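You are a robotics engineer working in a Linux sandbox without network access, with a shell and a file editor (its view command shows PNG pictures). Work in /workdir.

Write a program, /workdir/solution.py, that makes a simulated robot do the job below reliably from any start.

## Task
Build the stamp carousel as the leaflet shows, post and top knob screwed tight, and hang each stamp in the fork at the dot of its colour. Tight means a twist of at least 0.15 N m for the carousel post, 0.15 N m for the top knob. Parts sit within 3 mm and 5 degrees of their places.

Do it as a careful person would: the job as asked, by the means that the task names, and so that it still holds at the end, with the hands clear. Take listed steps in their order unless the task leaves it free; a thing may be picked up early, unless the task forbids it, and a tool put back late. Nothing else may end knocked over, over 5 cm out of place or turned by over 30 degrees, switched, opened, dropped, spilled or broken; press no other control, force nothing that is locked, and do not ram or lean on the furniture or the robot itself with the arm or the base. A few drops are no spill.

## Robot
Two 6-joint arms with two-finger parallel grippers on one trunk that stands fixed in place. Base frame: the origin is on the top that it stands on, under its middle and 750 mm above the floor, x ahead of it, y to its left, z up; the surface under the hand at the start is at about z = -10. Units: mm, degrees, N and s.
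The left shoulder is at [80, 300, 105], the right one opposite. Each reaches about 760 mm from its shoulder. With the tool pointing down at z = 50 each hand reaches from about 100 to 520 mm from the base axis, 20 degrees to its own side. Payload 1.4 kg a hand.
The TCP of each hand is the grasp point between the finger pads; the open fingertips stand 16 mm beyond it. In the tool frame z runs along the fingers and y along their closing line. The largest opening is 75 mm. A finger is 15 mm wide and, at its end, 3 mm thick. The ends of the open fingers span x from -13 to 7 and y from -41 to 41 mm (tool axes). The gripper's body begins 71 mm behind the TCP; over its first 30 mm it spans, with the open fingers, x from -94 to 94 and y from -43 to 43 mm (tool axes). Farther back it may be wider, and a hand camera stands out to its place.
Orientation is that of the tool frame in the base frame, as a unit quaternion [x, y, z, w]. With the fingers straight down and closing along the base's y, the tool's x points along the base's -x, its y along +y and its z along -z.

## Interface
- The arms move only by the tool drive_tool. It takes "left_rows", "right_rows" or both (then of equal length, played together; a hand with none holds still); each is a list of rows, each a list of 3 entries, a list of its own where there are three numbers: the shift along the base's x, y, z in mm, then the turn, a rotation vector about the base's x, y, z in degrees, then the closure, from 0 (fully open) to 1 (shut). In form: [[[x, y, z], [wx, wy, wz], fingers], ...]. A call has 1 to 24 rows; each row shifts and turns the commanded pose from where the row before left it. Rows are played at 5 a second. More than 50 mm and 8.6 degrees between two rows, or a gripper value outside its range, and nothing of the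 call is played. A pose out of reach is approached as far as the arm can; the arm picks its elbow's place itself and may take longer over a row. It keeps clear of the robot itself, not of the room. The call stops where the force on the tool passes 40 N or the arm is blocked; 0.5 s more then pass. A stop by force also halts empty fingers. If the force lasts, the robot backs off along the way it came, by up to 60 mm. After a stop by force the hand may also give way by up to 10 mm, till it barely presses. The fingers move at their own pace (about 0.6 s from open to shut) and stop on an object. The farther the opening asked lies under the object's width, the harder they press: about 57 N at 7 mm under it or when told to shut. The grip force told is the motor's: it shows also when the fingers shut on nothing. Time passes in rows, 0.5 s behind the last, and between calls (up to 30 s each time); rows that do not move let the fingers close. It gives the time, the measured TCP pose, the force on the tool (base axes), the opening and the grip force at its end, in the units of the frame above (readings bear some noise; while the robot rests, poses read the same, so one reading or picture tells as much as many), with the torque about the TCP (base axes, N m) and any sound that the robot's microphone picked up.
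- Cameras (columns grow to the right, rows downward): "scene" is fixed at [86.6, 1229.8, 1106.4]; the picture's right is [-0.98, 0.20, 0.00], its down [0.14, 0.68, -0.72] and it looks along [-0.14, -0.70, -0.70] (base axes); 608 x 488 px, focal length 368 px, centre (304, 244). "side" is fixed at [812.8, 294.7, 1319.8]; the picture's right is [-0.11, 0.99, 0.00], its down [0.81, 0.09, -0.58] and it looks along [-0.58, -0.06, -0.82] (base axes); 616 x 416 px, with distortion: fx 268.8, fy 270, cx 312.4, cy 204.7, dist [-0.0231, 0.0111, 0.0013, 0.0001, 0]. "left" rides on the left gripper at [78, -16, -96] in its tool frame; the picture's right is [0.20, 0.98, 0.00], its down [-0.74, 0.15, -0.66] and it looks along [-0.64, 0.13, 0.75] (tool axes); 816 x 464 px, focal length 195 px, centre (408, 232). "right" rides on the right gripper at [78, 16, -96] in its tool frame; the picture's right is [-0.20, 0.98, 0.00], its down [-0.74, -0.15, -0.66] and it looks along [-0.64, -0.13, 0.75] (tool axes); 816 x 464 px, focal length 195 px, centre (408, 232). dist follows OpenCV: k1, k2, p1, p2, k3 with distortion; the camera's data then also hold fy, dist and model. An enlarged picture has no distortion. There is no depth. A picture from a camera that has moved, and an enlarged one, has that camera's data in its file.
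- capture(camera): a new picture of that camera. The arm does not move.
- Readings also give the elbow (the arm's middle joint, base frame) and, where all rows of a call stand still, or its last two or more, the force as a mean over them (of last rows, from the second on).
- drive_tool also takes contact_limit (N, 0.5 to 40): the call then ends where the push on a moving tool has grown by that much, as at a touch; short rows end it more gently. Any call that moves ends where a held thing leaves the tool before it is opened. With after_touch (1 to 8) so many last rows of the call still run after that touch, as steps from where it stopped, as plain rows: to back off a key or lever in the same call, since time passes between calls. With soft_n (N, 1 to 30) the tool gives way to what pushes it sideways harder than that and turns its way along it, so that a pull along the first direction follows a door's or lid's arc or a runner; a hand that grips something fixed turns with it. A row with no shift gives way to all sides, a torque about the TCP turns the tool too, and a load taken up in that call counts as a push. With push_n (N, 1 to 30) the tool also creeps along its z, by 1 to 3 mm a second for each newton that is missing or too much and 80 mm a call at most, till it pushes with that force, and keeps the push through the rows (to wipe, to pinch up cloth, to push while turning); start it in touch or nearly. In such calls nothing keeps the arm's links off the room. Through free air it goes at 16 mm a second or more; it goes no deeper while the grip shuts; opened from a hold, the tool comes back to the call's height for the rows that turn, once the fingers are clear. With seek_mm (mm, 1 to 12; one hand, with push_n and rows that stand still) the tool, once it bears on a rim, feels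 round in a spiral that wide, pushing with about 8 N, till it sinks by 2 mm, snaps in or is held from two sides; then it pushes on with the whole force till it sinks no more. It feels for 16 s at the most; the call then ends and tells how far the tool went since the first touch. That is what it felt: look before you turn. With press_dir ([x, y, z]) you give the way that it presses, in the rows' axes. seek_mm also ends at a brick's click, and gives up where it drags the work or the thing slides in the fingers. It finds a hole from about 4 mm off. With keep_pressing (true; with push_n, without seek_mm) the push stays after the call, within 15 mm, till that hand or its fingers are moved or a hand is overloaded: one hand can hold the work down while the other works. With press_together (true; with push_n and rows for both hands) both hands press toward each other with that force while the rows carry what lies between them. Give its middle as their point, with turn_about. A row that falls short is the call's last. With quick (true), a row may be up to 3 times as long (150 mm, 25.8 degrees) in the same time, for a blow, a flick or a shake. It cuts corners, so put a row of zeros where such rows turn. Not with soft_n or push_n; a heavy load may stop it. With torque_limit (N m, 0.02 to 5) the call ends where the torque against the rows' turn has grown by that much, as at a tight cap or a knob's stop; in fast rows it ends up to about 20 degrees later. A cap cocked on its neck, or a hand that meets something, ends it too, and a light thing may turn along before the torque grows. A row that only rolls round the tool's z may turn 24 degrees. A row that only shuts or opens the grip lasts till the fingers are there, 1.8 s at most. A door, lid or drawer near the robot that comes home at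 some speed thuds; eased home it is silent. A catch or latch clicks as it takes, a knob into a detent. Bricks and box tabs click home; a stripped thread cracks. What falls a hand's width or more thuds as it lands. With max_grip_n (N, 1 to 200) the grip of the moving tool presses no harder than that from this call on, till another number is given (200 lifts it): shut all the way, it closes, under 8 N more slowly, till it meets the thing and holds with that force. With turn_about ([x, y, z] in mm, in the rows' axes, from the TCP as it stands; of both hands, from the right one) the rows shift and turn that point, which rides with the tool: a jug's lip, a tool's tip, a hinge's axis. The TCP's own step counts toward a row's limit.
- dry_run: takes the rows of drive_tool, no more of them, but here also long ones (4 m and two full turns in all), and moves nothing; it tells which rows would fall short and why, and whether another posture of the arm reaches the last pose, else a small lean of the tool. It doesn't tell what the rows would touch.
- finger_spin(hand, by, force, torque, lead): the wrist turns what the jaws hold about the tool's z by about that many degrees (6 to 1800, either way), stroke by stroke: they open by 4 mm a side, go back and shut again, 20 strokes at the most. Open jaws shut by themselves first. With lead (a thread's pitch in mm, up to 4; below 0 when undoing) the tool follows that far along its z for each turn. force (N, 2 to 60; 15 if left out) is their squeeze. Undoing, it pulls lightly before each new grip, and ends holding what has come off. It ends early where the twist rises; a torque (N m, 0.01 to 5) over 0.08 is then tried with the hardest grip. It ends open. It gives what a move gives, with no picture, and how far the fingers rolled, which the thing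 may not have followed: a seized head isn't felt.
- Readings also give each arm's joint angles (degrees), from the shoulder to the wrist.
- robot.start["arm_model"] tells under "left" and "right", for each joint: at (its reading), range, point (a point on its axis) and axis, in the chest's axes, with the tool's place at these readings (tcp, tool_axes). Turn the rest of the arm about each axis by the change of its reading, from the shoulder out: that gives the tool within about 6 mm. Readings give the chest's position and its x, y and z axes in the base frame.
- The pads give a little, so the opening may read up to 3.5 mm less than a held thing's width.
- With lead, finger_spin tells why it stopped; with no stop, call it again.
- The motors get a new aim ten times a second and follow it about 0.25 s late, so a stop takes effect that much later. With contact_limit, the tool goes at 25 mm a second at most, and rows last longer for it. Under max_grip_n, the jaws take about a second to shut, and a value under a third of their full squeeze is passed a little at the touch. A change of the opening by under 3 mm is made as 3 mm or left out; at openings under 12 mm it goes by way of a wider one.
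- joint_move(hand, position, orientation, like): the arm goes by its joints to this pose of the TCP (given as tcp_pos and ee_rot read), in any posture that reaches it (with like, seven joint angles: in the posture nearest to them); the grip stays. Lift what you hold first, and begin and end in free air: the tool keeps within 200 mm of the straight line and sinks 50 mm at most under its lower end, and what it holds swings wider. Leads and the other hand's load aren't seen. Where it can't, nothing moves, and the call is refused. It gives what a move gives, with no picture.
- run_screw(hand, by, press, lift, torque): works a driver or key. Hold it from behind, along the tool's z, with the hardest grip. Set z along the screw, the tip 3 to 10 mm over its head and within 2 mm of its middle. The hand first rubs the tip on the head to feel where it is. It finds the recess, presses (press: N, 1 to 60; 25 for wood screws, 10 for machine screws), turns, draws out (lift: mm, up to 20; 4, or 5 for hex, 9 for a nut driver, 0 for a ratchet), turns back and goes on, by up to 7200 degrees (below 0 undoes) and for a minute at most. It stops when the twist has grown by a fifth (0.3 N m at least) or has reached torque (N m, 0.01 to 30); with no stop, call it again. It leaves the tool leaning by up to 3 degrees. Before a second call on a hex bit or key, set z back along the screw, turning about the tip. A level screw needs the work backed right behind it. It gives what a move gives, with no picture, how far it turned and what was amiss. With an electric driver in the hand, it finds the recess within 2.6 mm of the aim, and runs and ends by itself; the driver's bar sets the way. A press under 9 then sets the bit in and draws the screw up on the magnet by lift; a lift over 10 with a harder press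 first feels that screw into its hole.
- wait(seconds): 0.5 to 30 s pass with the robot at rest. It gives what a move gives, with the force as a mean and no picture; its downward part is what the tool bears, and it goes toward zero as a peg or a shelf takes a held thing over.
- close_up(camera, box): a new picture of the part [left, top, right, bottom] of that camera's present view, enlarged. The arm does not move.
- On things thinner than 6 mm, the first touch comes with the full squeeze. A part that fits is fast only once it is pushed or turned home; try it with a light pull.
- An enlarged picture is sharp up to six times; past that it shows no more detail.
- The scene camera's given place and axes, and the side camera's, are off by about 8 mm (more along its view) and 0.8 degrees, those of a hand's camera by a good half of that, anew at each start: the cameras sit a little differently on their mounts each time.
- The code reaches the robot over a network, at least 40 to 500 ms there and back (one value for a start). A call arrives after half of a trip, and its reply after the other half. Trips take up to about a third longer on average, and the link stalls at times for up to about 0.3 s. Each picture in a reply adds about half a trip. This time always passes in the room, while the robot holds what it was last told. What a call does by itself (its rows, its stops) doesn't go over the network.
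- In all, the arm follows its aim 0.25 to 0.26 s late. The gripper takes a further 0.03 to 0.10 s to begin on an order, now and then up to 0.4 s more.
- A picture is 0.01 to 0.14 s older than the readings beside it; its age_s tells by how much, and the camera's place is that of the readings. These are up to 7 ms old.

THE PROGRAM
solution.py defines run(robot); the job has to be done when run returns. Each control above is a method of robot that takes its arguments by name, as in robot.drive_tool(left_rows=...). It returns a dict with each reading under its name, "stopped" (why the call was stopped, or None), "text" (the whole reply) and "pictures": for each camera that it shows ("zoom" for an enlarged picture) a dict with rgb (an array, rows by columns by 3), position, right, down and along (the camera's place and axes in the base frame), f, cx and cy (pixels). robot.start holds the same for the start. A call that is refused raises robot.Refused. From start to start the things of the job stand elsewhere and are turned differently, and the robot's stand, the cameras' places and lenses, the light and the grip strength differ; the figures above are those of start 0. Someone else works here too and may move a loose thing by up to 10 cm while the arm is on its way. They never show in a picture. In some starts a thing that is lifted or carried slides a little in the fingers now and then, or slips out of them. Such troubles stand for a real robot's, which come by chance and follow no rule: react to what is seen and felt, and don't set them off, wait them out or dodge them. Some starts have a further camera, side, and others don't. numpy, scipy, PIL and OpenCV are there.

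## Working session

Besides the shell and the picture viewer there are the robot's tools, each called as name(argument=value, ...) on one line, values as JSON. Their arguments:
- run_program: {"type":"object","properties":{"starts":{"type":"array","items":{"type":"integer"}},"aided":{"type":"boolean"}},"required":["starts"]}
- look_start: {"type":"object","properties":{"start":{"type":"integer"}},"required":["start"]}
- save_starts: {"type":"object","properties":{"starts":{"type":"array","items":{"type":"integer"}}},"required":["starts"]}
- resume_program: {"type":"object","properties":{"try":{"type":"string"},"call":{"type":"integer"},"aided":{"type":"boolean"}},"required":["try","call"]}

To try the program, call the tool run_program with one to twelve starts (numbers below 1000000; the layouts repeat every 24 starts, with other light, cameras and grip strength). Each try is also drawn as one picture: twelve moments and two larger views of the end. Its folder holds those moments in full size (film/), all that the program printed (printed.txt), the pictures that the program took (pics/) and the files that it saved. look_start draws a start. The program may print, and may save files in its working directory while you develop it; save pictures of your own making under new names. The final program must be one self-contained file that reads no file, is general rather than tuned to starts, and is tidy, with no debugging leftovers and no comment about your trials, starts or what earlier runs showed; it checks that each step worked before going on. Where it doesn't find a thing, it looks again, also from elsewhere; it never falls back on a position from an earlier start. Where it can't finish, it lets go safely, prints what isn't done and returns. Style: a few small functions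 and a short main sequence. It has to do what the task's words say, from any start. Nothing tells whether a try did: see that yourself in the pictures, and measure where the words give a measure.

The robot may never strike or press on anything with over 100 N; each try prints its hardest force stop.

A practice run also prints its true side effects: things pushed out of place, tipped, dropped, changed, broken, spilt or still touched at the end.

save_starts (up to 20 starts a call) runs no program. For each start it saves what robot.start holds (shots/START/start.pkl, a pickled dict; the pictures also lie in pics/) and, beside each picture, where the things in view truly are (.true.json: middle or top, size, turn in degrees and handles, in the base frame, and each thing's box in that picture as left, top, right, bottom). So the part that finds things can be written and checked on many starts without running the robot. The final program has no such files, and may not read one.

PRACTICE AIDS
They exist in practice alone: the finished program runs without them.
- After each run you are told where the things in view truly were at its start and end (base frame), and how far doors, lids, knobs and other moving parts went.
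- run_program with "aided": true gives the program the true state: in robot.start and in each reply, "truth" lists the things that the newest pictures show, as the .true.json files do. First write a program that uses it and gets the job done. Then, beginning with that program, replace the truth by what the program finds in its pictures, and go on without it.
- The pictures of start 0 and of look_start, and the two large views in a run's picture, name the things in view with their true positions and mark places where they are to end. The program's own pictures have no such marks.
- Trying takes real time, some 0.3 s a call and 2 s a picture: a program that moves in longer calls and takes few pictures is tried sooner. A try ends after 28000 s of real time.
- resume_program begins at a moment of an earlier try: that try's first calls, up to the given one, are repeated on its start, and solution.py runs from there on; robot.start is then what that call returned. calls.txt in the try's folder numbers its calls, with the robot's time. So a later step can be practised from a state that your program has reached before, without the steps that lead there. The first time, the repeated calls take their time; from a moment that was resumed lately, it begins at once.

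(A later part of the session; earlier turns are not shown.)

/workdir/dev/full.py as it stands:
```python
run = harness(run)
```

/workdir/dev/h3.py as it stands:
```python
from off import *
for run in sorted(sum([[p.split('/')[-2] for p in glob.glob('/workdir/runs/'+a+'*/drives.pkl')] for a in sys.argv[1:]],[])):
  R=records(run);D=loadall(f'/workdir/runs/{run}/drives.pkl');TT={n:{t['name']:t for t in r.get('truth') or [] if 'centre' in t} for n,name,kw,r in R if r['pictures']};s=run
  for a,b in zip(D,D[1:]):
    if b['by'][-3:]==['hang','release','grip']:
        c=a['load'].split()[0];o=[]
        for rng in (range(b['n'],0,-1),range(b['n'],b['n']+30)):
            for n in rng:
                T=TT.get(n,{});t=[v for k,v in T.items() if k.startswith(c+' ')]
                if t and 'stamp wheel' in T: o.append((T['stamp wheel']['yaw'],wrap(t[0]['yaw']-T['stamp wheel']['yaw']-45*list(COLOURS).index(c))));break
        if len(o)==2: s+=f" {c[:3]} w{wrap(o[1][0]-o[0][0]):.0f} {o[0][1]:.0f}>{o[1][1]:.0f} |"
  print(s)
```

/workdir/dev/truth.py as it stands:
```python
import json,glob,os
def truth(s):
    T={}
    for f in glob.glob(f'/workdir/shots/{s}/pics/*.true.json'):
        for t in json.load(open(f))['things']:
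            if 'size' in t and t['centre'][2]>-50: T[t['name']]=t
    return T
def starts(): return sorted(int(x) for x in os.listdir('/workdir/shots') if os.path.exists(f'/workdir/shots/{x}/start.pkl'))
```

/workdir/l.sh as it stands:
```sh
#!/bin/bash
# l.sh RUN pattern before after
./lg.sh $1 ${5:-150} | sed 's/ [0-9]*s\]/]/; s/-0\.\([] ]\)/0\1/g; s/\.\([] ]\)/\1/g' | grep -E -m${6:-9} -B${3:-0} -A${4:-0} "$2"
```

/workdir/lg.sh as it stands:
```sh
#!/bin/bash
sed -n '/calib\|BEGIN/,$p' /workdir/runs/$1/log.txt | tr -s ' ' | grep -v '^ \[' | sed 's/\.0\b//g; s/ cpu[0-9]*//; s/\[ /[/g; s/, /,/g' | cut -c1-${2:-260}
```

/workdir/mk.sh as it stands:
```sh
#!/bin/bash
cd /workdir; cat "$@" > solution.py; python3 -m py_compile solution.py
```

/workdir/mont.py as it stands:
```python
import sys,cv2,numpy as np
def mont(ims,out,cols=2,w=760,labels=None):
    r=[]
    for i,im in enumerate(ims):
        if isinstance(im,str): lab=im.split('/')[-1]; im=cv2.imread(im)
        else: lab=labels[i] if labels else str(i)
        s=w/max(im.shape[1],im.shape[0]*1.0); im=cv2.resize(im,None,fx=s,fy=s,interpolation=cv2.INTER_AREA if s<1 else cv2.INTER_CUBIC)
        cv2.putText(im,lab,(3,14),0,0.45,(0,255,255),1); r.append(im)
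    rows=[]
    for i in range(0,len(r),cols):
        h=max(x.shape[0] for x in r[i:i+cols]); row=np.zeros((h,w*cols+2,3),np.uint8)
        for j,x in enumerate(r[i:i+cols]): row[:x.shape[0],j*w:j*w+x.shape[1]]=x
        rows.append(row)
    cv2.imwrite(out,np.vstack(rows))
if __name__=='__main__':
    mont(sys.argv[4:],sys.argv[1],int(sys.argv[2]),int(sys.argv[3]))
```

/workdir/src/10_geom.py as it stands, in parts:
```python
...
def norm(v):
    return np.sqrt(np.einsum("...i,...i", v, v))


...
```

```bash
cd /workdir/dev && cat > t2.py <<'E'
from off import *
from truth import truth,starts
for s in (23,26,28,76,95,119,124):
    T=truth(s);print(s,' '.join(f"{n.split()[0] if n.endswith('stamp') else n.split()[-1]}({t['centre'][0]:.0f},{t['centre'][1]:.0f}|{min(norm(np.array(t['centre'][:2])-(60,y)) for y in(300,-300)):.0f}{'L' if t['tilt']>45 else ''})" for n,t in T.items()))
E
python3 t2.py; ls ../shots/23/pics ../shots/28/pics; cd ..; python3 mont.py /tmp/m.png 2 800 shots/23/pics/000_scene.png shots/28/pics/000_scene.png shots/26/pics/000_scene.png shots/76/pics/000_scene.png; cat src/15_kin.py
```

```text
23 foot(570,47|569) collar(677,81|655) red(262,-14|350) blue(356,38|395) green(284,-84|311) yellow(354,98|357) purple(280,36|344) white(360,-82|371) orange(207,139|218L) black(449,29|474) wheel(801,29|789) spacer(869,204|815) post(702,-68|683) knob(791,322|731) leaflet(562,-235|506) board(319,7|391)
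26 foot(467,-69|468) collar(577,-69|566) red(239,-63|297) blue(310,-7|385) green(243,-123|255) yellow(307,62|343) purple(165,-47|274L) white(319,-118|317) orange(183,165|183) black(315,-58|352) wheel(749,-35|738) spacer(734,262|675) post(611,-167|567L) knob(832,172|783) leaflet(529,-304|469) board(275,-30|345)
28 foot(569,-47|568) collar(693,-77|671) red(292,-76|322) blue(379,-27|420) green(290,-130|286) yellow(382,33|418) purple(303,-25|367) white(375,-147|350) orange(249,105|272) black(453,-48|467) wheel(812,-108|776) spacer(905,148|859) post(701,-191|650) knob(814,8|809) leaflet(528,-341|470) board(340,-56|371)
76 foot(569,-47|568) collar(693,-77|671) red(292,-76|322) blue(379,-27|420) green(290,-130|286) yellow(382,33|418) purple(303,-25|367) white(375,-147|350) orange(249,105|272) black(453,-48|467) wheel(812,-108|776) spacer(905,148|859) post(701,-191|650) knob(814,8|809) leaflet(528,-341|470) board(340,-56|371)
95 foot(570,47|569) collar(677,81|655) red(262,-14|350) blue(356,38|395) green(284,-84|311) yellow(354,98|357) purple(280,36|344) white(360,-82|371) orange(207,139|218L) black(449,29|474) wheel(801,29|789) spacer(869,204|815) post(702,-68|683) knob(791,322|731) leaflet(562,-235|506) board(319,7|391)
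119 foot(570,47|569) collar(677,81|655) red(262,-14|350) blue(356,38|395) green(284,-84|311) yellow(354,98|357) purple(280,36|344) white(360,-82|371) orange(207,139|218L) black(449,29|474) wheel(801,29|789) spacer(869,204|815) post(702,-68|683) knob(791,322|731) leaflet(562,-234|506) board(319,7|391)
124 foot(569,-47|568) collar(693,-77|671) red(292,-76|322) blue(379,-27|420) green(290,-130|286) yellow(382,33|418) purple(303,-25|367) white(375,-147|350) orange(249,105|272) black(453,-48|467) wheel(812,-108|776) spacer(905,148|859) post(701,-191|650) knob(814,8|809) leaflet(528,-341|470) board(340,-56|371)
../shots/23/pics:
000_left.json
000_left.png
000_left.true.json
000_right.json
000_right.png
000_right.true.json
000_scene.json
000_scene.png
000_scene.true.json
000_side.json
000_side.png
000_side.true.json

../shots/28/pics:
000_left.json
000_left.png
000_left.true.json
000_right.json
000_right.png
000_right.true.json
000_scene.json
000_scene.png
000_scene.true.json
000_side.json
000_side.png
000_side.true.json
# ---------------------------------------------------------------- kinematics

JOINTS = [((0, 0, 0), EZ), ((20, 0, 0), EY), ((0, 0, 264), EY),
          ((245, 0, 60), EY), ((74, 0, 0), EZ), ((0, 0, 0), EX)]
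FLANGE = pose((166.3, 0, -44), (0, 90, 0))
LOWEST = np.array([-140, -80, -58, -85, -85, -116])
HIGHEST = np.array([140, 110, 82, 86, 85, 116])
MASSES = [(0, (0, 0, 0)), (1.3, (0, 0, 132)), (1, (122, 0, 30)),
          (.45, (74, 0, 0)), (.9, (56, 0, 0)), (.2, (86, 0, -44))]


def links(q):
    """The poses of the six links and of the tool, from the shoulder's mount."""
    T, frames = np.eye(4), []
    for angle, (offset, axis) in zip(np.moveaxis(q, -1, 0), JOINTS):
        T = T @ turned(axis, angle, offset)
        frames.append(T)
    return frames + [T @ FLANGE]


def joints(T):
    """The angles that give a tool pose; the elbow comes out straight where it is too far."""
    W = T @ inv(FLANGE)
    wrist = W[..., :3, 3]
    swing = bearing(wrist)
    R = turned(EZ, -swing) @ W
    pitch = np.arctan2(-R[..., 2, 0], R[..., 0, 0])
    yaw = np.arcsin(np.clip(R[..., 1, 0], -1, 1))
    roll = np.arctan2(-R[..., 1, 2], R[..., 1, 1])
    out = norm(wrist[..., :2]) - 20 - 74 * np.cos(pitch)
    up = wrist[..., 2] + 74 * np.sin(pitch)
    upper, fore = 264, np.hypot(245, 60)
    bend = np.arccos(np.clip((out ** 2 + up ** 2 - upper ** 2 - fore ** 2) / (2 * upper * fore), -1, 1))
    shoulder = np.arctan2(out, up) - np.arctan2(fore * np.sin(bend), upper + fore * np.cos(bend))
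    elbow = bend - np.arctan2(245, 60)
    angles = np.radians(swing), shoulder, elbow, pitch - shoulder - elbow, yaw, roll
    return np.degrees(np.stack(angles, -1))


def slack(q):
    return np.minimum(q - LOWEST, HIGHEST - q).min(-1)


def torques(frames, point, force, carried_by=6):
    """The joints' torques (N m) under a force at a point."""
    moments = [(np.cross(point - T[..., :3, 3], force) * (T[..., :3, :3] @ axis)).sum(-1)
               for T, (_, axis) in zip(frames, JOINTS)]
    return np.stack(moments, -1) / 1000 * (np.arange(6) < carried_by)


def weight(q):
    frames = links(q)
    return sum(torques(frames, frames[i][..., :3, :] @ (*centre, 1), -9.81 * mass * EZ, i + 1)
               for i, (mass, centre) in enumerate(MASSES) if mass)
```

View /tmp/m.png

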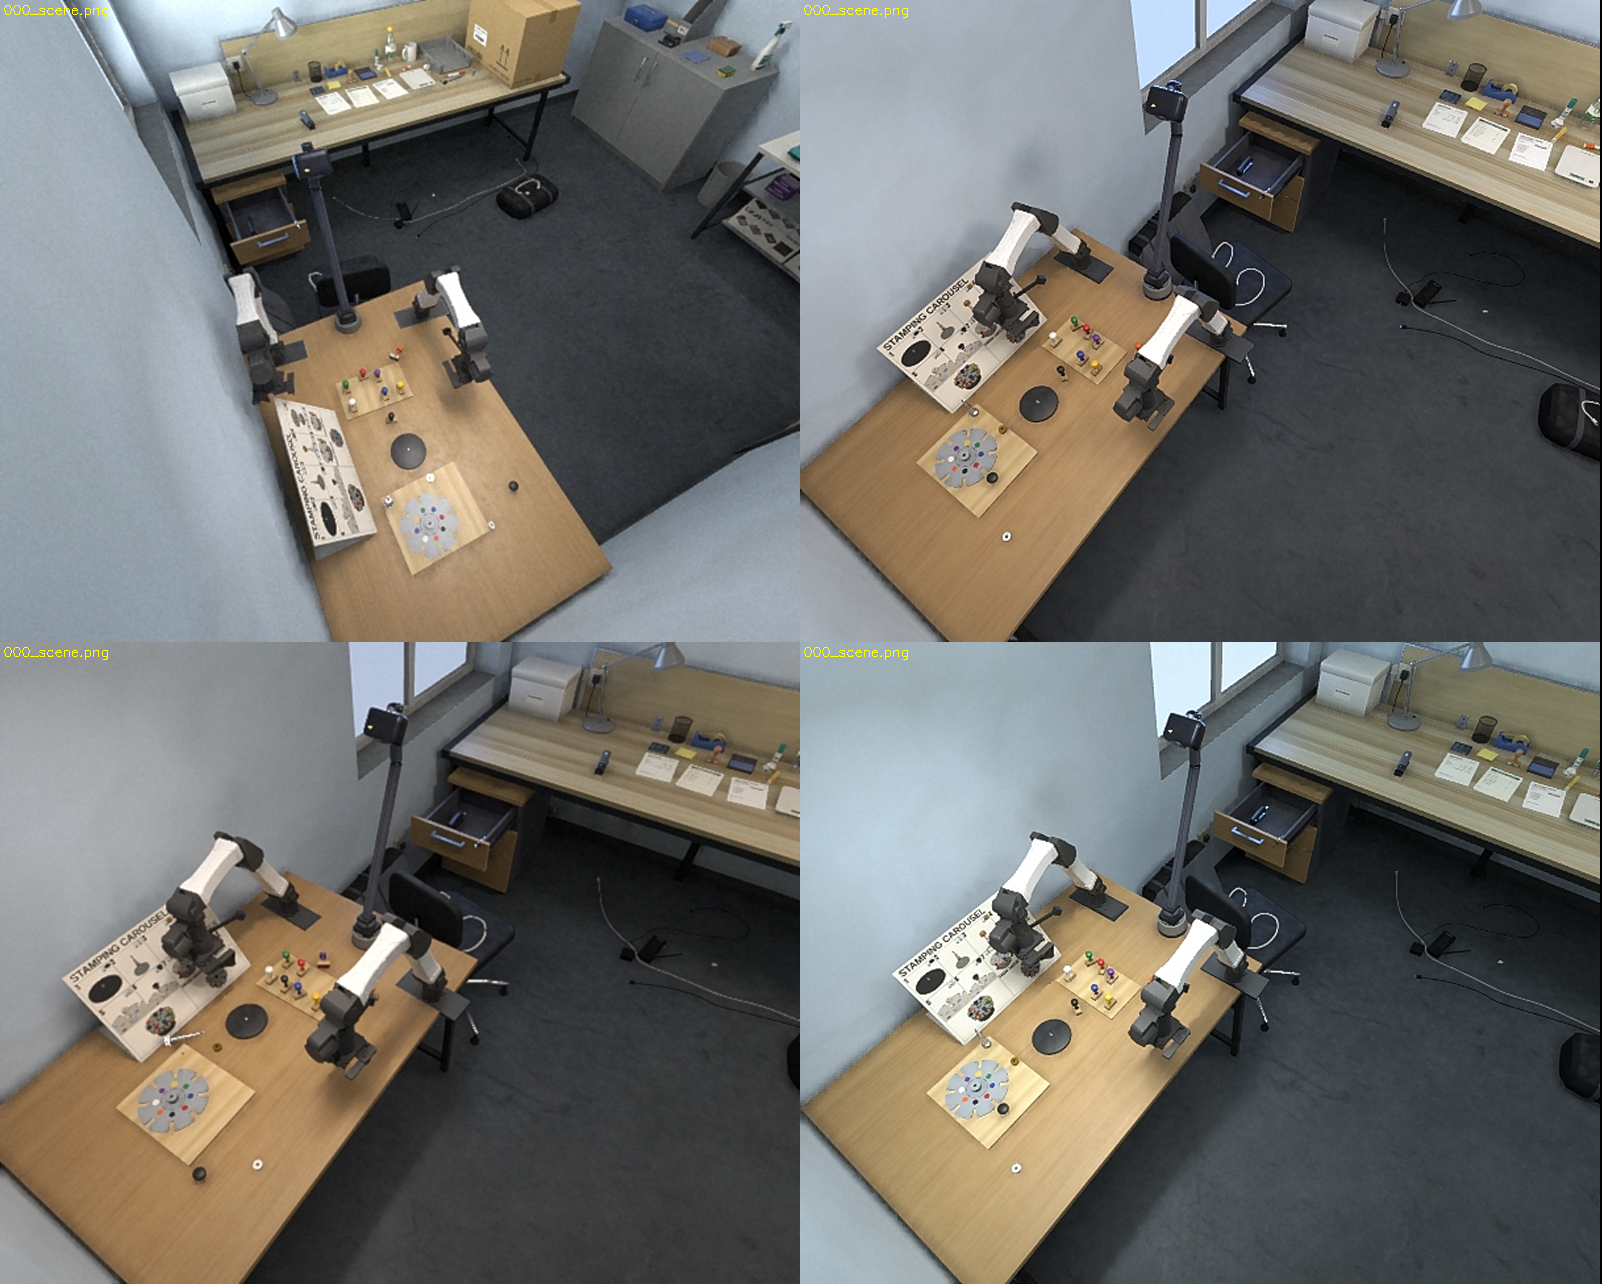

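```bash
cd /workdir && ./mk.sh src/*.py dev/rec.py dev/aid.py dev/full.py && cd dev && timeout 560 python3 sim.py 0 20 47 1 2>&1 | cut -c1-330
```

```text
0  pos:(posL105)L55L0 col:L8 whe:(bluL0)L24 spa:L24 kno:L16L0 yel:(blaL8)L8 gre:(greL-90)(greL-55)L8 blu:L0 red:L16 bla:L8 ora:L8 whi:L8 pur:L8 11s
20  pos:L16L0 col:L8 whe:(blaL-55)L16 spa:L24 kno:L16L0 yel:L8 gre:L8 blu:L8 red:L8 bla:L0 ora:L8 whi:(whiL24)L8 pur:(purL-90)(purL-40)L8 8s
47  pos:L24R8 col: whe:(blaR8)R24 spa:(spaL-25)R24 kno:R16R16 yel:R8 gre:R16 blu:R8 red:R8 bla:R8 ora:(oraR80)R48 whi:R-12 pur:R16 8s
1  pos:R-55R8 col:R16 whe:(bluR8)R24 spa:R24 kno:R40R16 yel:(whiR8)R8 gre:R8 blu:R8 red:R8 bla:R8 ora:R16 whi:R16 pur:R16 6s
```

run_program(starts=[49,52,29,31,32,36,37,64,42,43,47,28], aided=true)

```text
start 49: the program ran to its end; ended at 1995 s after 756 calls; force stops 0; side effects: none; picture: runs/034_start49/film.png
truly, at the start (base frame, mm): carousel foot middle [357.0, -140.0, 13.0], turned -115.0 degrees; brass collar middle [341.0, 1.0, 13.0], turned -71.0 degrees; red urgent stamp middle [336.0, -393.0, 37.0], turned -90.0 degrees; blue copy stamp middle [325.0, -250.0, 29.0], turned -171.0 degrees; green paid stamp middle [396.0, -393.0, 37.0], turned -90.0 degrees; yellow draft stamp middle [216.0, -316.0, 37.0], turned -90.0 degrees; purple filed stamp middle [276.0, -393.0, 37.0], turned -90.0 degrees; white sent stamp middle [410.0, -262.0, 29.0], turned -18.0 degrees; orange void stamp middle [226.0, -454.0, 29.0], turned -13.0 degrees; black checked stamp middle [347.0, -342.0, 37.0], turned 19.0 degrees; stamp wheel middle [344.0, 118.0, 17.0], turned -90.0 degrees; nylon spacer middle [70.0, 120.0, 4.0], turned -112.0 degrees; carousel post middle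 [470.0, 61.0, 11.0], turned -21.0 degrees; top knob middle [122.0, 187.0, 12.0], turned -3.0 degrees; stamp board middle [306.0, -355.0, 3.0], turned -90.0 degrees; carousel parts board middle [318.0, 100.0, 9.0], turned -90.0 degrees
truly, at the end (base frame, mm): carousel foot middle [357.0, -140.0, 13.0], turned -116.0 degrees; brass collar middle [357.0, -140.0, 73.0], turned -84.0 degrees; red urgent stamp middle [302.0, -100.0, 70.0], turned -126.0 degrees; blue copy stamp middle [288.0, -151.0, 70.0], turned -80.0 degrees; green paid stamp middle [315.0, -195.0, 70.0], turned -36.0 degrees; yellow draft stamp middle [366.0, -208.0, 70.0], turned 9.0 degrees; purple filed stamp middle [411.0, -181.0, 70.0], turned 53.0 degrees; white sent stamp middle [423.0, -132.0, 70.0], turned 99.0 degrees; orange void stamp middle [397.0, -87.0, 70.0], turned 143.0 degrees; black checked stamp middle [346.0, -74.0, 70.0], turned -173.0 degrees; stamp wheel middle [356.0, -141.0, 88.0], turned -127.0 degrees; nylon spacer middle [357.0, -141.0, 102.0], turned 165.0 degrees; carousel post middle [357.0, -140.0, 66.0], turned 85.0 degrees; top knob middle [357.0, -140.0, 120.0], turned 176.0 degrees; stamp board middle [306.0, -355.0, 3.0], turned -90.0 degrees; carousel parts board middle [318.0, 100.0, 9.0], turned -90.0 degrees
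truly, parts that move: desktop drawer slides from 0 (shut) to 200 (open) mm: 200 at the start, 200 to 200 on the way, 200 at the end
The carousel is built and all stamps hang.

start 52: the program ran to its end; ended at 1977 s after 761 calls; force stops 0; side effects: none; picture: runs/034_start52/film.png
truly, at the start (base frame, mm): carousel foot middle [323.0, -141.0, 12.0], turned -111.0 degrees; brass collar middle [352.0, -17.0, 11.0], turned -43.0 degrees; red urgent stamp middle [351.0, -418.0, 36.0], turned -72.0 degrees; blue copy stamp middle [302.0, -331.0, 36.0], turned -92.0 degrees; green paid stamp middle [405.0, -420.0, 36.0], turned 67.0 degrees; yellow draft stamp middle [242.0, -329.0, 36.0], turned -92.0 degrees; purple filed stamp middle [300.0, -407.0, 36.0], turned -92.0 degrees; white sent stamp middle [422.0, -335.0, 36.0], turned -92.0 degrees; orange void stamp middle [170.0, -461.0, 28.0], turned 97.0 degrees; black checked stamp middle [323.0, -257.0, 28.0], turned 149.0 degrees; stamp wheel middle [384.0, 102.0, 15.0], turned -92.0 degrees; nylon spacer middle [127.0, 195.0, 2.0], turned 77.0 degrees; carousel post middle [466.0, -9.0, 56.0], turned -92.0 degrees; top knob middle [268.0, 104.0, 18.0], turned 1.0 degrees; stamp board middle [331.0, -370.0, 2.0], turned -92.0 degrees; carousel parts board middle [357.0, 85.0, 7.0], turned -92.0 degrees
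truly, at the end (base frame, mm): carousel foot middle [322.0, -141.0, 12.0], turned -111.0 degrees; red urgent stamp middle [256.0, -127.0, 69.0], turned -102.0 degrees; blue copy stamp middle [266.0, -179.0, 69.0], turned -57.0 degrees; green paid stamp middle [308.0, -207.0, 69.0], turned -11.0 degrees; yellow draft stamp middle [360.0, -198.0, 69.0], turned 34.0 degrees; purple filed stamp middle [389.0, -155.0, 69.0], turned 79.0 degrees; white sent stamp middle [379.0, -103.0, 69.0], turned 121.0 degrees; orange void stamp middle [336.0, -75.0, 69.0], turned 166.0 degrees; black checked stamp middle [285.0, -85.0, 69.0], turned -148.0 degrees; stamp wheel middle [322.0, -141.0, 86.0], turned -102.0 degrees; nylon spacer middle [322.0, -141.0, 100.0], turned -104.0 degrees; carousel post middle [322.0, -141.0, 64.0], turned -92.0 degrees; top knob middle [322.0, -141.0, 119.0], turned -74.0 degrees; stamp board middle [331.0, -370.0, 2.0], turned -92.0 degrees; carousel parts board middle [358.0, 83.0, 7.0], turned -92.0 degrees; carousel leaflet middle [617.0, -182.0, 130.0], turned -91.0 degrees
Setback with the spacer: the spacer is not where it was
The carousel is built and all stamps hang.

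start 29: the program ran to its end; ended at 2731 s after 1053 calls; force stops 0; side effects: none; picture: runs/034_start29/film.png
truly, at the start (base frame, mm): carousel foot middle [233.0, -124.0, 13.0], turned -91.0 degrees; red urgent stamp middle [277.0, -377.0, 37.0], turned -87.0 degrees; blue copy stamp middle [172.0, -230.0, 29.0], turned -114.0 degrees; green paid stamp middle [349.0, -406.0, 37.0], turned 67.0 degrees; yellow draft stamp middle [154.0, -307.0, 37.0], turned -87.0 degrees; purple filed stamp middle [225.0, -414.0, 37.0], turned 174.0 degrees; white sent stamp middle [312.0, -226.0, 29.0], turned -66.0 degrees; orange void stamp middle [49.0, -448.0, 29.0], turned -152.0 degrees; black checked stamp middle [233.0, -230.0, 29.0], turned 22.0 degrees; stamp wheel middle [260.0, 134.0, 17.0], turned -87.0 degrees; nylon spacer middle [113.0, 118.0, 12.0], turned -30.0 degrees; carousel post middle [351.0, 29.0, 58.0], turned -87.0 degrees; top knob middle [136.0, 172.0, 20.0], turned 74.0 degrees; stamp board middle [245.0, -341.0, 3.0], turned -87.0 degrees; carousel leaflet middle [513.0, -110.0, 132.0], turned -89.0 degrees; carousel parts board middle [235.0, 114.0, 9.0], turned -87.0 degrees
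truly, at the end (base frame, mm): carousel foot middle [232.0, -124.0, 13.0], turned -91.0 degrees; red urgent stamp middle [169.0, -98.0, 71.0], turned -113.0 degrees; blue copy stamp middle [170.0, -149.0, 71.0], turned -67.0 degrees; green paid stamp middle [206.0, -186.0, 71.0], turned -22.0 degrees; yellow draft stamp middle [258.0, -185.0, 71.0], turned 23.0 degrees; purple filed stamp middle [295.0, -149.0, 71.0], turned 66.0 degrees; white sent stamp middle [296.0, -97.0, 71.0], turned 112.0 degrees; orange void stamp middle [259.0, -60.0, 71.0], turned 158.0 degrees; black checked stamp middle [206.0, -61.0, 71.0], turned -158.0 degrees; stamp wheel middle [233.0, -123.0, 88.0], turned -112.0 degrees; nylon spacer middle [233.0, -124.0, 102.0], turned -74.0 degrees; carousel post middle [232.0, -124.0, 66.0], turned -87.0 degrees; top knob middle [232.0, -124.0, 121.0], turned -37.0 degrees; stamp board middle [245.0, -341.0, 3.0], turned -87.0 degrees; carousel parts board middle [235.0, 114.0, 9.0], turned -88.0 degrees; carousel leaflet middle [513.0, -110.0, 132.0], turned -89.0 degrees
Setback with the yellow stamp: out of reach
Setback with the yellow stamp: out of reach
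Setback with the green stamp: no grasp within reach
Setback with the orange stamp: the orange stamp is not where it was
The carousel is built and all stamps hang.

start 31: the program ran to its end; ended at 1620 s after 615 calls; force stops 0; side effects: none; picture: runs/034_start31/film.png
truly, at the start (base frame, mm): carousel foot middle [370.0, 164.0, 7.0], turned 63.0 degrees; brass collar middle [445.0, 259.0, 7.0], turned -120.0 degrees; red urgent stamp middle [179.0, -6.0, 31.0], turned -139.0 degrees; blue copy stamp middle [196.0, 89.0, 31.0], turned -139.0 degrees; green paid stamp middle [230.0, -58.0, 31.0], turned -175.0 degrees; yellow draft stamp middle [157.0, 134.0, 31.0], turned -139.0 degrees; purple filed stamp middle [151.0, 33.0, 31.0], turned -54.0 degrees; white sent stamp middle [273.0, -26.0, 31.0], turned -25.0 degrees; orange void stamp middle [55.0, 89.0, 31.0], turned 176.0 degrees; black checked stamp middle [302.0, 61.0, 23.0], turned 124.0 degrees; stamp wheel middle [573.0, 310.0, 11.0], turned -136.0 degrees; nylon spacer middle [471.0, 500.0, -2.0], turned 70.0 degrees; carousel post middle [556.0, 173.0, 52.0], turned -136.0 degrees; top knob middle [532.0, 480.0, 14.0], turned 32.0 degrees; carousel parts board middle [542.0, 316.0, 3.0], turned -136.0 degrees; carousel leaflet middle [537.0, -37.0, 126.0], turned -139.0 degrees
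truly, at the end (base frame, mm): carousel foot middle [370.0, 164.0, 7.0], turned 62.0 degrees; brass collar middle [370.0, 165.0, 67.0], turned -144.0 degrees; red urgent stamp middle [334.0, 223.0, 64.0], turned -149.0 degrees; blue copy stamp middle [304.0, 180.0, 64.0], turned -103.0 degrees; green paid stamp middle [311.0, 129.0, 64.0], turned -59.0 degrees; yellow draft stamp middle [354.0, 98.0, 64.0], turned -13.0 degrees; purple filed stamp middle [404.0, 107.0, 64.0], turned 32.0 degrees; white sent stamp middle [436.0, 150.0, 64.0], turned 77.0 degrees; orange void stamp middle [428.0, 200.0, 64.0], turned 120.0 degrees; black checked stamp middle [386.0, 230.0, 64.0], turned 165.0 degrees; stamp wheel middle [370.0, 165.0, 82.0], turned -148.0 degrees; nylon spacer middle [370.0, 165.0, 96.0], turned 27.0 degrees; carousel post middle [370.0, 164.0, 60.0], turned -135.0 degrees; top knob middle [370.0, 164.0, 114.0], turned -1.0 degrees; carousel parts board middle [542.0, 315.0, 3.0], turned -136.0 degrees; carousel leaflet middle [537.0, -37.0, 126.0], turned -139.0 degrees
The carousel is built and all stamps hang.

start 32: the program ran to its end; ended at 1692 s after 625 calls; force stops 0; side effects: none; picture: runs/034_start32/film.png
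truly, at the start (base frame, mm): carousel foot middle [319.0, 211.0, 5.0], turned 168.0 degrees; brass collar middle [357.0, 369.0, 4.0], turned -133.0 degrees; red urgent stamp middle [154.0, -22.0, 29.0], turned -48.0 degrees; green paid stamp middle [213.0, -60.0, 29.0], turned -133.0 degrees; purple filed stamp middle [125.0, 22.0, 29.0], turned -133.0 degrees; white sent stamp middle [297.0, 66.0, 21.0], turned -89.0 degrees; orange void stamp middle [-21.0, 129.0, 21.0], turned -21.0 degrees; stamp wheel middle [520.0, 353.0, 8.0], turned -133.0 degrees; nylon spacer middle [439.0, 479.0, 4.0], turned 13.0 degrees; carousel post middle [510.0, 215.0, 50.0], turned -133.0 degrees; top knob middle [397.0, 525.0, 3.0], turned -160.0 degrees; carousel parts board middle [488.0, 357.0, 0.0], turned -133.0 degrees; brown postal box left bottom flap middle [303.0, 399.0, -156.0], turned to 0.0 degrees (shut 90.0, open 0.0); brown postal box front bottom flap middle [276.0, 376.0, -162.0], turned to 0.0 degrees (shut 90.0, open 0.0); carousel leaflet middle [514.0, -16.0, 124.0], turned -130.0 degrees; red drawing pin box middle [423.0, 526.0, -142.0], turned -133.0 degrees
truly, at the end (base frame, mm): carousel foot middle [319.0, 211.0, 5.0], turned 168.0 degrees; brass collar middle [319.0, 211.0, 65.0], turned -171.0 degrees; red urgent stamp middle [290.0, 273.0, 62.0], turned -155.0 degrees; blue copy stamp middle [255.0, 233.0, 62.0], turned -109.0 degrees; green paid stamp middle [257.0, 181.0, 62.0], turned -66.0 degrees; yellow draft stamp middle [296.0, 147.0, 62.0], turned -18.0 degrees; purple filed stamp middle [349.0, 151.0, 62.0], turned 26.0 degrees; white sent stamp middle [382.0, 189.0, 62.0], turned 71.0 degrees; orange void stamp middle [379.0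, 241.0, 62.0], turned 116.0 degrees; black checked stamp middle [340.0, 275.0, 62.0], turned 160.0 degrees; stamp wheel middle [319.0, 211.0, 80.0], turned -154.0 degrees; nylon spacer middle [319.0, 211.0, 94.0], turned -54.0 degrees; carousel post middle [319.0, 211.0, 58.0], turned -133.0 degrees; top knob middle [319.0, 211.0, 112.0], turned 155.0 degrees; carousel parts board middle [488.0, 358.0, 0.0], turned -133.0 degrees; carousel leaflet middle [514.0, -16.0, 124.0], turned -130.0 degrees
truly, parts that move: brown postal box left bottom flap turns from 90 (shut) to 0 (open) degrees: 0 at the start, 0 to 0 on the way, 0 at the end; brown postal box front bottom flap turns from 90 (shut) to 0 (open) degrees: 0 at the start, 0 to 0 on the way, 0 at the end; brown postal box back bottom flap turns from 90 (shut) to 0 (open) degrees: 0 at the start, 0 to 0 on the way, 0 at the end; brown postal box right bottom flap turns from 90 (shut) to 0 (open) degrees: -0 at the start, -0 to -0 on the way, -0 at the end
The carousel is built and all stamps hang.

start 36: the program ran to its end; ended at 1853 s after 678 calls; force stops 0; side effects: none; picture: runs/034_start36/film.png
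truly, at the start (base frame, mm): carousel foot middle [373.0, 113.0, 12.0], turned -59.0 degrees; brass collar middle [418.0, 327.0, 12.0], turned -147.0 degrees; red urgent stamp middle [174.0, -28.0, 36.0], turned -141.0 degrees; blue copy stamp middle [224.0, 86.0, 36.0], turned 26.0 degrees; green paid stamp middle [212.0, -74.0, 36.0], turned -141.0 degrees; yellow draft stamp middle [157.0, 113.0, 36.0], turned -141.0 degrees; purple filed stamp middle [136.0, 18.0, 36.0], turned -141.0 degrees; white sent stamp middle [338.0, 14.0, 9.0], turned 144.0 degrees; orange void stamp middle [-4.0, 96.0, 28.0], turned 158.0 degrees; black checked stamp middle [210.0, 15.0, 36.0], turned 53.0 degrees; stamp wheel middle [572.0, 270.0, 16.0], turned -147.0 degrees; nylon spacer middle [498.0, 380.0, 11.0], turned -147.0 degrees; carousel post middle [528.0, 139.0, 57.0], turned -147.0 degrees; top knob middle [449.0, 462.0, 11.0], turned 171.0 degrees; carousel parts board middle [542.0, 282.0, 8.0], turned -147.0 degrees; carousel leaflet middle [539.0, -63.0, 131.0], turned -141.0 degrees
truly, at the end (base frame, mm): carousel foot middle [373.0, 114.0, 12.0], turned -59.0 degrees; brass collar middle [373.0, 114.0, 72.0], turned 176.0 degrees; red urgent stamp middle [373.0, 183.0, 69.0], turned -180.0 degrees; blue copy stamp middle [326.0, 162.0, 69.0], turned -137.0 degrees; green paid stamp middle [305.0, 115.0, 69.0], turned -91.0 degrees; yellow draft stamp middle [323.0, 65.0, 69.0], turned -46.0 degrees; purple filed stamp middle [371.0, 46.0, 69.0], turned 0.0 degrees; white sent stamp middle [420.0, 65.0, 69.0], turned 44.0 degrees; orange void stamp middle [441.0, 112.0, 69.0], turned 90.0 degrees; black checked stamp middle [420.0, 161.0, 69.0], turned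 134.0 degrees; stamp wheel middle [373.0, 114.0, 87.0], turned 179.0 degrees; nylon spacer middle [373.0, 114.0, 101.0], turned -173.0 degrees; carousel post middle [373.0, 114.0, 65.0], turned -163.0 degrees; top knob middle [373.0, 114.0, 119.0], turned 123.0 degrees; carousel parts board middle [542.0, 283.0, 8.0], turned -147.0 degrees; carousel leaflet middle [539.0, -63.0, 131.0], turned -141.0 degrees
The carousel is built and all stamps hang.

start 37: the program ran to its end; ended at 2818 s after 974 calls; force stops 0; side effects: none; picture: runs/034_start37/film.png
truly, at the start (base frame, mm): carousel foot middle [400.0, 151.0, 11.0], turned -143.0 degrees; brass collar middle [503.0, 214.0, 10.0], turned 38.0 degrees; red urgent stamp middle [211.0, -51.0, 35.0], turned -138.0 degrees; blue copy stamp middle [227.0, 44.0, 35.0], turned -138.0 degrees; green paid stamp middle [233.0, -127.0, 35.0], turned 119.0 degrees; yellow draft stamp middle [272.0, 116.0, 27.0], turned 123.0 degrees; purple filed stamp middle [171.0, -7.0, 35.0], turned -138.0 degrees; white sent stamp middle [369.0, -5.0, 8.0], turned -71.0 degrees; orange void stamp middle [130.0, 38.0, 35.0], turned -138.0 degrees; black checked stamp middle [309.0, 70.0, 27.0], turned -155.0 degrees; stamp wheel middle [595.0, 285.0, 14.0], turned -138.0 degrees; nylon spacer middle [481.0, 363.0, 10.0], turned -138.0 degrees; carousel post middle [547.0, 114.0, 9.0], turned 20.0 degrees; top knob middle [465.0, 448.0, 9.0], turned -134.0 degrees; carousel parts board middle [564.0, 293.0, 6.0], turned -138.0 degrees; stamp board middle [219.0, -4.0, 1.0], turned -138.0 degrees
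truly, at the end (base frame, mm): carousel foot middle [400.0, 151.0, 11.0], turned -143.0 degrees; red urgent stamp middle [355.0, 203.0, 68.0], turned -139.0 degrees; blue copy stamp middle [333.0, 157.0, 68.0], turned -92.0 degrees; green paid stamp middle [348.0, 107.0, 68.0], turned -49.0 degrees; yellow draft stamp middle [395.0, 85.0, 68.0], turned -3.0 degrees; purple filed stamp middle [445.0, 101.0, 68.0], turned 40.0 degrees; white sent stamp middle [467.0, 147.0, 68.0], turned 87.0 degrees; orange void stamp middle [451.0, 197.0, 68.0], turned 129.0 degrees; black checked stamp middle [404.0, 220.0, 68.0], turned 175.0 degrees; stamp wheel middle [400.0, 152.0, 85.0], turned -139.0 degrees; nylon spacer middle [400.0, 151.0, 100.0], turned -145.0 degrees; carousel post middle [400.0, 151.0, 64.0], turned -148.0 degrees; top knob middle [400.0, 151.0, 118.0], turned -166.0 degrees; carousel parts board middle [564.0, 293.0, 6.0], turned -138.0 degrees; stamp board middle [218.0, 4.0, 1.0], turned -139.0 degrees; carousel leaflet middle [591.0, -53.0, 129.0], turned -140.0 degrees
truly, parts that move: desktop drawer slides from 0 (shut) to 200 (open) mm: 200 at the start, 200 to 200 on the way, 200 at the end
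Setback with the post: stopped in row 6 (left hand): the held thing left the tool; the commanded pose is now the measured one
Setback with the white stamp: the hand is blocked
Setback with the white stamp: cannot find the wheel
Setback with the purple stamp: stopped in row 6 (left hand): the held thing left the tool; the commanded pose is now the measured one
Setback with the purple stamp: cannot find the wheel
The carousel is built and all stamps hang.

start 64: the simulator could not run this start; take another

start 42: the program ran to its end; ended at 1784 s after 662 calls; force stops 0; side effects: none; picture: runs/034_start42/film.png
truly, at the start (base frame, mm): carousel foot middle [398.0, 145.0, 4.0], turned -131.0 degrees; brass collar middle [422.0, 338.0, 4.0], turned -135.0 degrees; red urgent stamp middle [218.0, -42.0, 28.0], turned -135.0 degrees; green paid stamp middle [228.0, -125.0, 25.0], turned 25.0 degrees; yellow draft stamp middle [279.0, 113.0, 20.0], turned -132.0 degrees; purple filed stamp middle [175.0, 0.0, 28.0], turned -135.0 degrees; white sent stamp middle [396.0, -9.0, 20.0], turned -65.0 degrees; orange void stamp middle [80.0, 27.0, 26.0], turned -116.0 degrees; black checked stamp middle [344.0, 51.0, 20.0], turned 140.0 degrees; stamp wheel middle [584.0, 315.0, 8.0], turned -135.0 degrees; carousel post middle [568.0, 178.0, 49.0], turned -135.0 degrees; top knob middle [410.0, 546.0, 3.0], turned -3.0 degrees; carousel parts board middle [553.0, 320.0, 0.0], turned -135.0 degrees; brown postal box front bottom flap middle [341.0, 348.0, -163.0], turned to 0.0 degrees (shut 90.0, open 0.0); stamp board middle [224.0, 6.0, -6.0], turned -135.0 degrees; carousel leaflet middle [617.0, -8.0, 123.0], turned -135.0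 degrees
truly, at the end (base frame, mm): carousel foot middle [398.0, 145.0, 4.0], turned -131.0 degrees; brass collar middle [398.0, 145.0, 64.0], turned -162.0 degrees; red urgent stamp middle [376.0, 210.0, 61.0], turned -163.0 degrees; blue copy stamp middle [336.0, 176.0, 61.0], turned -117.0 degrees; green paid stamp middle [333.0, 125.0, 61.0], turned -71.0 degrees; yellow draft stamp middle [365.0, 84.0, 61.0], turned -25.0 degrees; purple filed stamp middle [417.0, 80.0, 61.0], turned 18.0 degrees; white sent stamp middle [458.0, 114.0, 61.0], turned 64.0 degrees; orange void stamp middle [461.0, 165.0, 61.0], turned 107.0 degrees; black checked stamp middle [428.0, 205.0, 61.0], turned 151.0 degrees; stamp wheel middle [397.0, 145.0, 79.0], turned -162.0 degrees; nylon spacer middle [397.0, 145.0, 93.0], turned -93.0 degrees; carousel post middle [398.0, 145.0, 57.0], turned -150.0 degrees; top knob middle [398.0, 145.0, 111.0], turned -63.0 degrees; carousel parts board middle [552.0, 320.0, 0.0], turned -135.0 degrees; stamp board middle [224.0, 6.0, -6.0], turned -135.0 degrees
truly, parts that move: brown postal box front bottom flap turns from 90 (shut) to 0 (open) degrees: 0 at the start, 0 to 0 on the way, 0 at the end
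The carousel is built and all stamps hang.

start 43: the program ran to its end; ended at 3112 s after 1245 calls; force stops 0; side effects: none; picture: runs/034_start43/film.png
truly, at the start (base frame, mm): carousel foot middle [255.0, -125.0, 7.0], turned 123.0 degrees; brass collar middle [162.0, 61.0, 6.0], turned -92.0 degrees; red urgent stamp middle [319.0, -400.0, 23.0], turned 4.0 degrees; blue copy stamp middle [263.0, -287.0, 31.0], turned -27.0 degrees; green paid stamp middle [364.0, -348.0, 31.0], turned -85.0 degrees; yellow draft stamp middle [178.0, -287.0, 31.0], turned -85.0 degrees; purple filed stamp middle [244.0, -358.0, 31.0], turned -85.0 degrees; white sent stamp middle [381.0, -245.0, 31.0], turned 77.0 degrees; orange void stamp middle [204.0, -447.0, 4.0], turned -161.0 degrees; black checked stamp middle [322.0, -253.0, 31.0], turned 21.0 degrees; stamp wheel middle [296.0, 155.0, 10.0], turned -92.0 degrees; nylon spacer middle [157.0, 149.0, 6.0], turned -39.0 degrees; carousel post middle [379.0, 44.0, 52.0], turned -92.0 degrees; top knob middle [147.0, 228.0, 13.0], turned 127.0 degrees; stamp board middle [271.0, -317.0, -3.0], turned -85.0 degrees; carousel parts board middle [270.0, 137.0, 2.0], turned -92.0 degrees
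truly, at the end (base frame, mm): carousel foot middle [255.0, -126.0, 7.0], turned 123.0 degrees; red urgent stamp middle [194.0, -95.0, 64.0], turned -118.0 degrees; blue copy stamp middle [189.0, -147.0, 64.0], turned -71.0 degrees; green paid stamp middle [224.0, -186.0, 64.0], turned -26.0 degrees; yellow draft stamp middle [277.0, -190.0, 64.0], turned 19.0 degrees; purple filed stamp middle [314.0, -156.0, 64.0], turned 65.0 degrees; white sent stamp middle [319.0, -104.0, 64.0], turned 109.0 degrees; orange void stamp middle [285.0, -64.0, 64.0], turned 153.0 degrees; black checked stamp middle [233.0, -62.0, 64.0], turned -162.0 degrees; stamp wheel middle [255.0, -126.0, 82.0], turned -117.0 degrees; nylon spacer middle [255.0, -126.0, 96.0], turned -95.0 degrees; carousel post middle [255.0, -126.0, 60.0], turned -91.0 degrees; top knob middle [255.0, -126.0, 114.0], turned -164.0 degrees; stamp board middle [271.0, -317.0, -3.0], turned -85.0 degrees; carousel parts board middle [270.0, 137.0, 2.0], turned -92.0 degrees; carousel leaflet middle [533.0, -72.0, 126.0], turned -93.0 degrees
Setback with the knob: missed the knob
Setback with the knob: no grasp within reach
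Setback with the knob: cannot find the knob
Setback with the knob: no grasp within reach
Setback with the knob: no grasp within reach
The carousel is built and all stamps hang.

start 47: the program ran to its end; ended at 1904 s after 745 calls; force stops 0; side effects: none; picture: runs/034_start47/film.png
truly, at the start (base frame, mm): carousel foot middle [324.0, -96.0, 10.0], turned -92.0 degrees; red urgent stamp middle [385.0, -404.0, 34.0], turned -177.0 degrees; blue copy stamp middle [333.0, -309.0, 34.0], turned -88.0 degrees; green paid stamp middle [455.0, -382.0, 34.0], turned -88.0 degrees; yellow draft stamp middle [273.0, -311.0, 34.0], turned -88.0 degrees; purple filed stamp middle [335.0, -385.0, 34.0], turned -88.0 degrees; white sent stamp middle [453.0, -306.0, 34.0], turned -88.0 degrees; orange void stamp middle [232.0, -458.0, 8.0], turned 131.0 degrees; black checked stamp middle [341.0, -216.0, 26.0], turned 168.0 degrees; stamp wheel middle [342.0, 135.0, 13.0], turned -84.0 degrees; nylon spacer middle [166.0, 204.0, 5.0], turned -65.0 degrees; carousel post middle [438.0, 37.0, 54.0], turned -84.0 degrees; top knob middle [48.0, 126.0, 8.0], turned -82.0 degrees; stamp board middle [364.0, -346.0, 0.0], turned -88.0 degrees; carousel parts board middle [318.0, 115.0, 5.0], turned -84.0 degrees; carousel leaflet middle [609.0, -105.0, 128.0], turned -86.0 degrees
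truly, at the end (base frame, mm): carousel foot middle [323.0, -96.0, 10.0], turned -92.0 degrees; brass collar middle [323.0, -95.0, 69.0], turned -42.0 degrees; red urgent stamp middle [261.0, -68.0, 67.0], turned -114.0 degrees; blue copy stamp middle [259.0, -121.0, 67.0], turned -68.0 degrees; green paid stamp middle [295.0, -158.0, 67.0], turned -24.0 degrees; yellow draft stamp middle [348.0, -159.0, 67.0], turned 22.0 degrees; purple filed stamp middle [385.0, -122.0, 67.0], turned 67.0 degrees; white sent stamp middle [386.0, -70.0, 67.0], turned 111.0 degrees; orange void stamp middle [349.0, -34.0, 67.0], turned 157.0 degrees; black checked stamp middle [298.0, -33.0, 67.0], turned -159.0 degrees; stamp wheel middle [323.0, -95.0, 84.0], turned -113.0 degrees; nylon spacer middle [323.0, -96.0, 99.0], turned 99.0 degrees; carousel post middle [323.0, -96.0, 63.0], turned -100.0 degrees; top knob middle [323.0, -96.0, 117.0], turned -179.0 degrees; stamp board middle [364.0, -346.0, 0.0], turned -88.0 degrees; carousel parts board middle [317.0, 115.0, 5.0], turned -84.0 degrees
truly, parts that move: brown postal box front bottom flap turns from 90 (shut) to 0 (open) degrees: 0 at the start, 0 to 0 on the way, 0 at the end
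The carousel is built and all stamps hang.

start 28: the program ran to its end; ended at 73 s after 51 calls; force stops 0; side effects: none; picture: runs/034_start28/film.png
truly, at the start (base frame, mm): carousel foot middle [569.0, -47.0, 6.0], turned 159.0 degrees; brass collar middle [693.0, -77.0, 6.0], turned -133.0 degrees; red urgent stamp middle [292.0, -76.0, 30.0], turned -162.0 degrees; blue copy stamp middle [379.0, -27.0, 30.0], turned 178.0 degrees; green paid stamp middle [290.0, -130.0, 30.0], turned -23.0 degrees; yellow draft stamp middle [382.0, 33.0, 30.0], turned 178.0 degrees; purple filed stamp middle [303.0, -25.0, 30.0], turned 178.0 degrees; white sent stamp middle [375.0, -147.0, 30.0], turned 178.0 degrees; orange void stamp middle [249.0, 105.0, 22.0], turned 7.0 degrees; black checked stamp middle [453.0, -48.0, 22.0], turned 59.0 degrees; stamp wheel middle [812.0, -108.0, 10.0], turned 178.0 degrees; nylon spacer middle [905.0, 148.0, -3.0], turned -13.0 degrees; carousel post middle [701.0, -191.0, 51.0], turned 178.0 degrees; top knob middle [814.0, 8.0, 13.0], turned -89.0 degrees; carousel leaflet middle [528.0, -341.0, 125.0], turned 179.0 degrees; stamp board middle [340.0, -56.0, -4.0], turned 178.0 degrees
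truly, at the end (base frame, mm): carousel foot middle [569.0, -47.0, 6.0], turned 159.0 degrees; brass collar middle [693.0, -77.0, 6.0], turned -133.0 degrees; red urgent stamp middle [292.0, -76.0, 30.0], turned -162.0 degrees; blue copy stamp middle [379.0, -27.0, 30.0], turned 178.0 degrees; green paid stamp middle [290.0, -130.0, 30.0], turned -23.0 degrees; yellow draft stamp middle [382.0, 33.0, 30.0], turned 178.0 degrees; purple filed stamp middle [303.0, -25.0, 30.0], turned 178.0 degrees; white sent stamp middle [375.0, -147.0, 30.0], turned 178.0 degrees; orange void stamp middle [249.0, 105.0, 22.0], turned 7.0 degrees; black checked stamp middle [453.0, -48.0, 22.0], turned 59.0 degrees; stamp wheel middle [812.0, -108.0, 10.0], turned 178.0 degrees; nylon spacer middle [905.0, 148.0, -3.0], turned -13.0 degrees; carousel post middle [701.0, -191.0, 51.0], turned 178.0 degrees; top knob middle [814.0, 8.0, 13.0], turned -89.0 degrees; carousel leaflet middle [528.0, -341.0, 125.0], turned 179.0 degrees; stamp board middle [340.0, -56.0, -4.0], turned 178.0 degrees
Cannot begin: cannot make out the wheel and the foot
Not done: post, collar, wheel, spacer, knob, yellow stamp, green stamp, blue stamp, red stamp, black stamp, orange stamp, white stamp, purple stamp
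```

```bash
cd /workdir && cp -r src src_bak34; cd dev; python3 m2.py 034; python3 h3.py 034 | cut -c5-; cd ..; for r in 29 37 43; do echo == $r; ./l.sh 034_start$r TROUBLE 0 0 200 20; done
```

```text
034_start28
034_start29 | post tw 0.28 rel [ 3. 10.] d 7.0 foot 0.0 | knob tw 0.78 d 0.0 post -6.0 foot 0.0
034_start31 | post tw 0.29 rel [163. 162.] d -1.0 foot 0.0 | knob tw 0.63 d 1.0 post 0.0 foot -1.0
034_start32 | post tw 0.33 rel [59. 59.] d 0.0 foot 0.0 | knob tw 0.67 d 0.0 post 0.0 foot 0.0
034_start36 | post tw 0.26 rel [-103. -103.] d 0.0 foot 0.0 | knob tw 0.37 d 0.0 post -1.0 foot 0.0
034_start37 | post tw 0.28 rel [-6. -4.] d 2.0 foot -1.0 | knob tw 0.51 d 2.0 post -1.0 foot 0.0
034_start42 | post tw 0.29 rel [-18. -18.] d 0.0 foot 0.0 | knob tw 0.66 d 0.0 post -1.0 foot 0.0
034_start43 | post tw 0.30 rel [147. 146.] d -1.0 foot 0.0 | knob tw 0.36 d 1.0 post 0.0 foot 0.0
034_start47 | post tw 0.24 rel [-9.  0.] d 9.0 foot 0.0 | knob tw 0.55 d 1.0 post -8.0 foot 0.0
034_start49 | post tw 0.28 rel [-159. -158.] d 1.0 foot -1.0 | knob tw 0.43 d 0.0 post -1.0 foot 0.0
034_start52 | post tw 0.30 rel [21. 20.] d -1.0 foot 0.0 | knob tw 0.52 d 1.0 post -1.0 foot 0.0
start28
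start29 yel w0 1>1 | gre w0 0>0 | blu w0 0>0 | red w0 -1>-1 | bla w0 0>0 | ora w0 1>1 | whi w0 -1>-1 | pur w0 -2>-2 |
start31 yel w0 1>1 | gre w0 0>0 | blu w0 0>0 | red w0 0>0 | bla w0 -1>-1 | ora w-1 -2>-1 | whi w0 0>0 | pur w0 0>0 |
start32 yel w0 2>2 | gre w-3 0>-1 | blu w0 -1>-1 | red w0 -1>-1 | bla w0 0>0 | ora w0 0>0 | whi w0 0>0 | pur w0 0>0 |
start36 yel w0 -1>-1 | gre w0 0>0 | blu w0 -1>-1 | red w0 1>1 | bla w0 0>0 | ora w-1 0>1 | whi w0 -1>-1 | pur w0 1>1 |
start37 yel w0 1>1 | gre w0 0>0 | blu w0 2>2 | red w0 0>0 | bla w0 -1>-1 | ora w0 -2>-2 | whi w0 0>0 | pur w0 -1>-1 |
start42 yel w0 2>2 | gre w0 1>1 | blu w0 0>0 | red w0 0>0 | bla w0 -2>-2 | ora w0 -1>0 | whi w0 1>1 | pur w0 0>0 |
start43 yel w0 1>1 | gre w0 0>0 | blu w0 0>0 | red w0 -1>-1 | bla w0 -1>-1 | ora w0 0>0 | whi w0 1>1 | pur w0 2>2 |
start47 yel w0 1>1 | gre w0 0>0 | blu w0 0>0 | red w0 0>0 | bla w0 -1>-1 | ora w-1 0>1 | whi w0 0>0 | pur w0 0>0 |
start49 yel w0 1>1 | gre w0 0>0 | blu w0 2>2 | red w0 1>1 | bla w0 -1>-1 | ora w0 -1>-1 | whi w0 0>0 | pur w0 0>0 |
start52 yel w0 0>0 | gre w0 1>1 | blu w0 0>0 | red w0 0>0 | bla w0 -1>-1 | ora w0 -2>-2 | whi w-1 0>-2 | pur w0 1>1 |
== 29
[482] TROUBLE out of reach ['fetch','pick','clasp','reach_for','settle','rock','drive']
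--
[564] TROUBLE out of reach ['set_aside','pick','clasp','reach_for','settle','rock','drive']
--
[704] TROUBLE no grasp within reach ['build','attempt','install','hang','fetch','set_aside','cheapest']
--
[894] TROUBLE the orange stamp is not where it was ['install','hang','fetch','pick','clasp','reach_for','refit']
== 37
[97] TROUBLE stopped in row 6 (left hand): the held thing left the tool; the commanded pose is now the measured one ['stack_on','fetch','set_aside','put_down','travel','follow','drive']
--
[731] TROUBLE the hand is blocked ['hang','fetch','set_aside','pick','clasp','reach_for','settle']
--
[743] TROUBLE cannot find the wheel ['run','run','build','attempt','recover','relocate','respot']
--
[856] TROUBLE stopped in row 6 (left hand): the held thing left the tool; the commanded pose is now the measured one ['hang','fetch','pick','line','through','follow','drive']
--
[872] TROUBLE cannot find the wheel ['run','run','build','attempt','recover','relocate','respot']
== 43
[371] TROUBLE missed the knob ['run','run','build','attempt','install','screw','pinch']
--
[442] TROUBLE no grasp within reach ['build','attempt','install','stack_on','fetch','set_aside','cheapest']
--
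[553] TROUBLE cannot find the knob ['run','run','build','attempt','recover']
--
[656] TROUBLE no grasp within reach ['build','attempt','install','stack_on','fetch','set_aside','cheapest']
[656] TROUBLE no grasp within reach ['attempt','install','stack_on','fetch','set_aside','drag_out','cheapest']
[656] TROUBLE no grasp within reach ['attempt','install','stack_on','fetch','set_aside','drag_out','cheapest']
[656] TROUBLE no grasp within reach ['attempt','install','stack_on','fetch','set_aside','drag_out','cheapest']
--
[768] TROUBLE no grasp within reach ['build','attempt','install','stack_on','fetch','set_aside','cheapest']
[768] TROUBLE no grasp within reach ['attempt','install','stack_on','fetch','set_aside','drag_out','cheapest']
```

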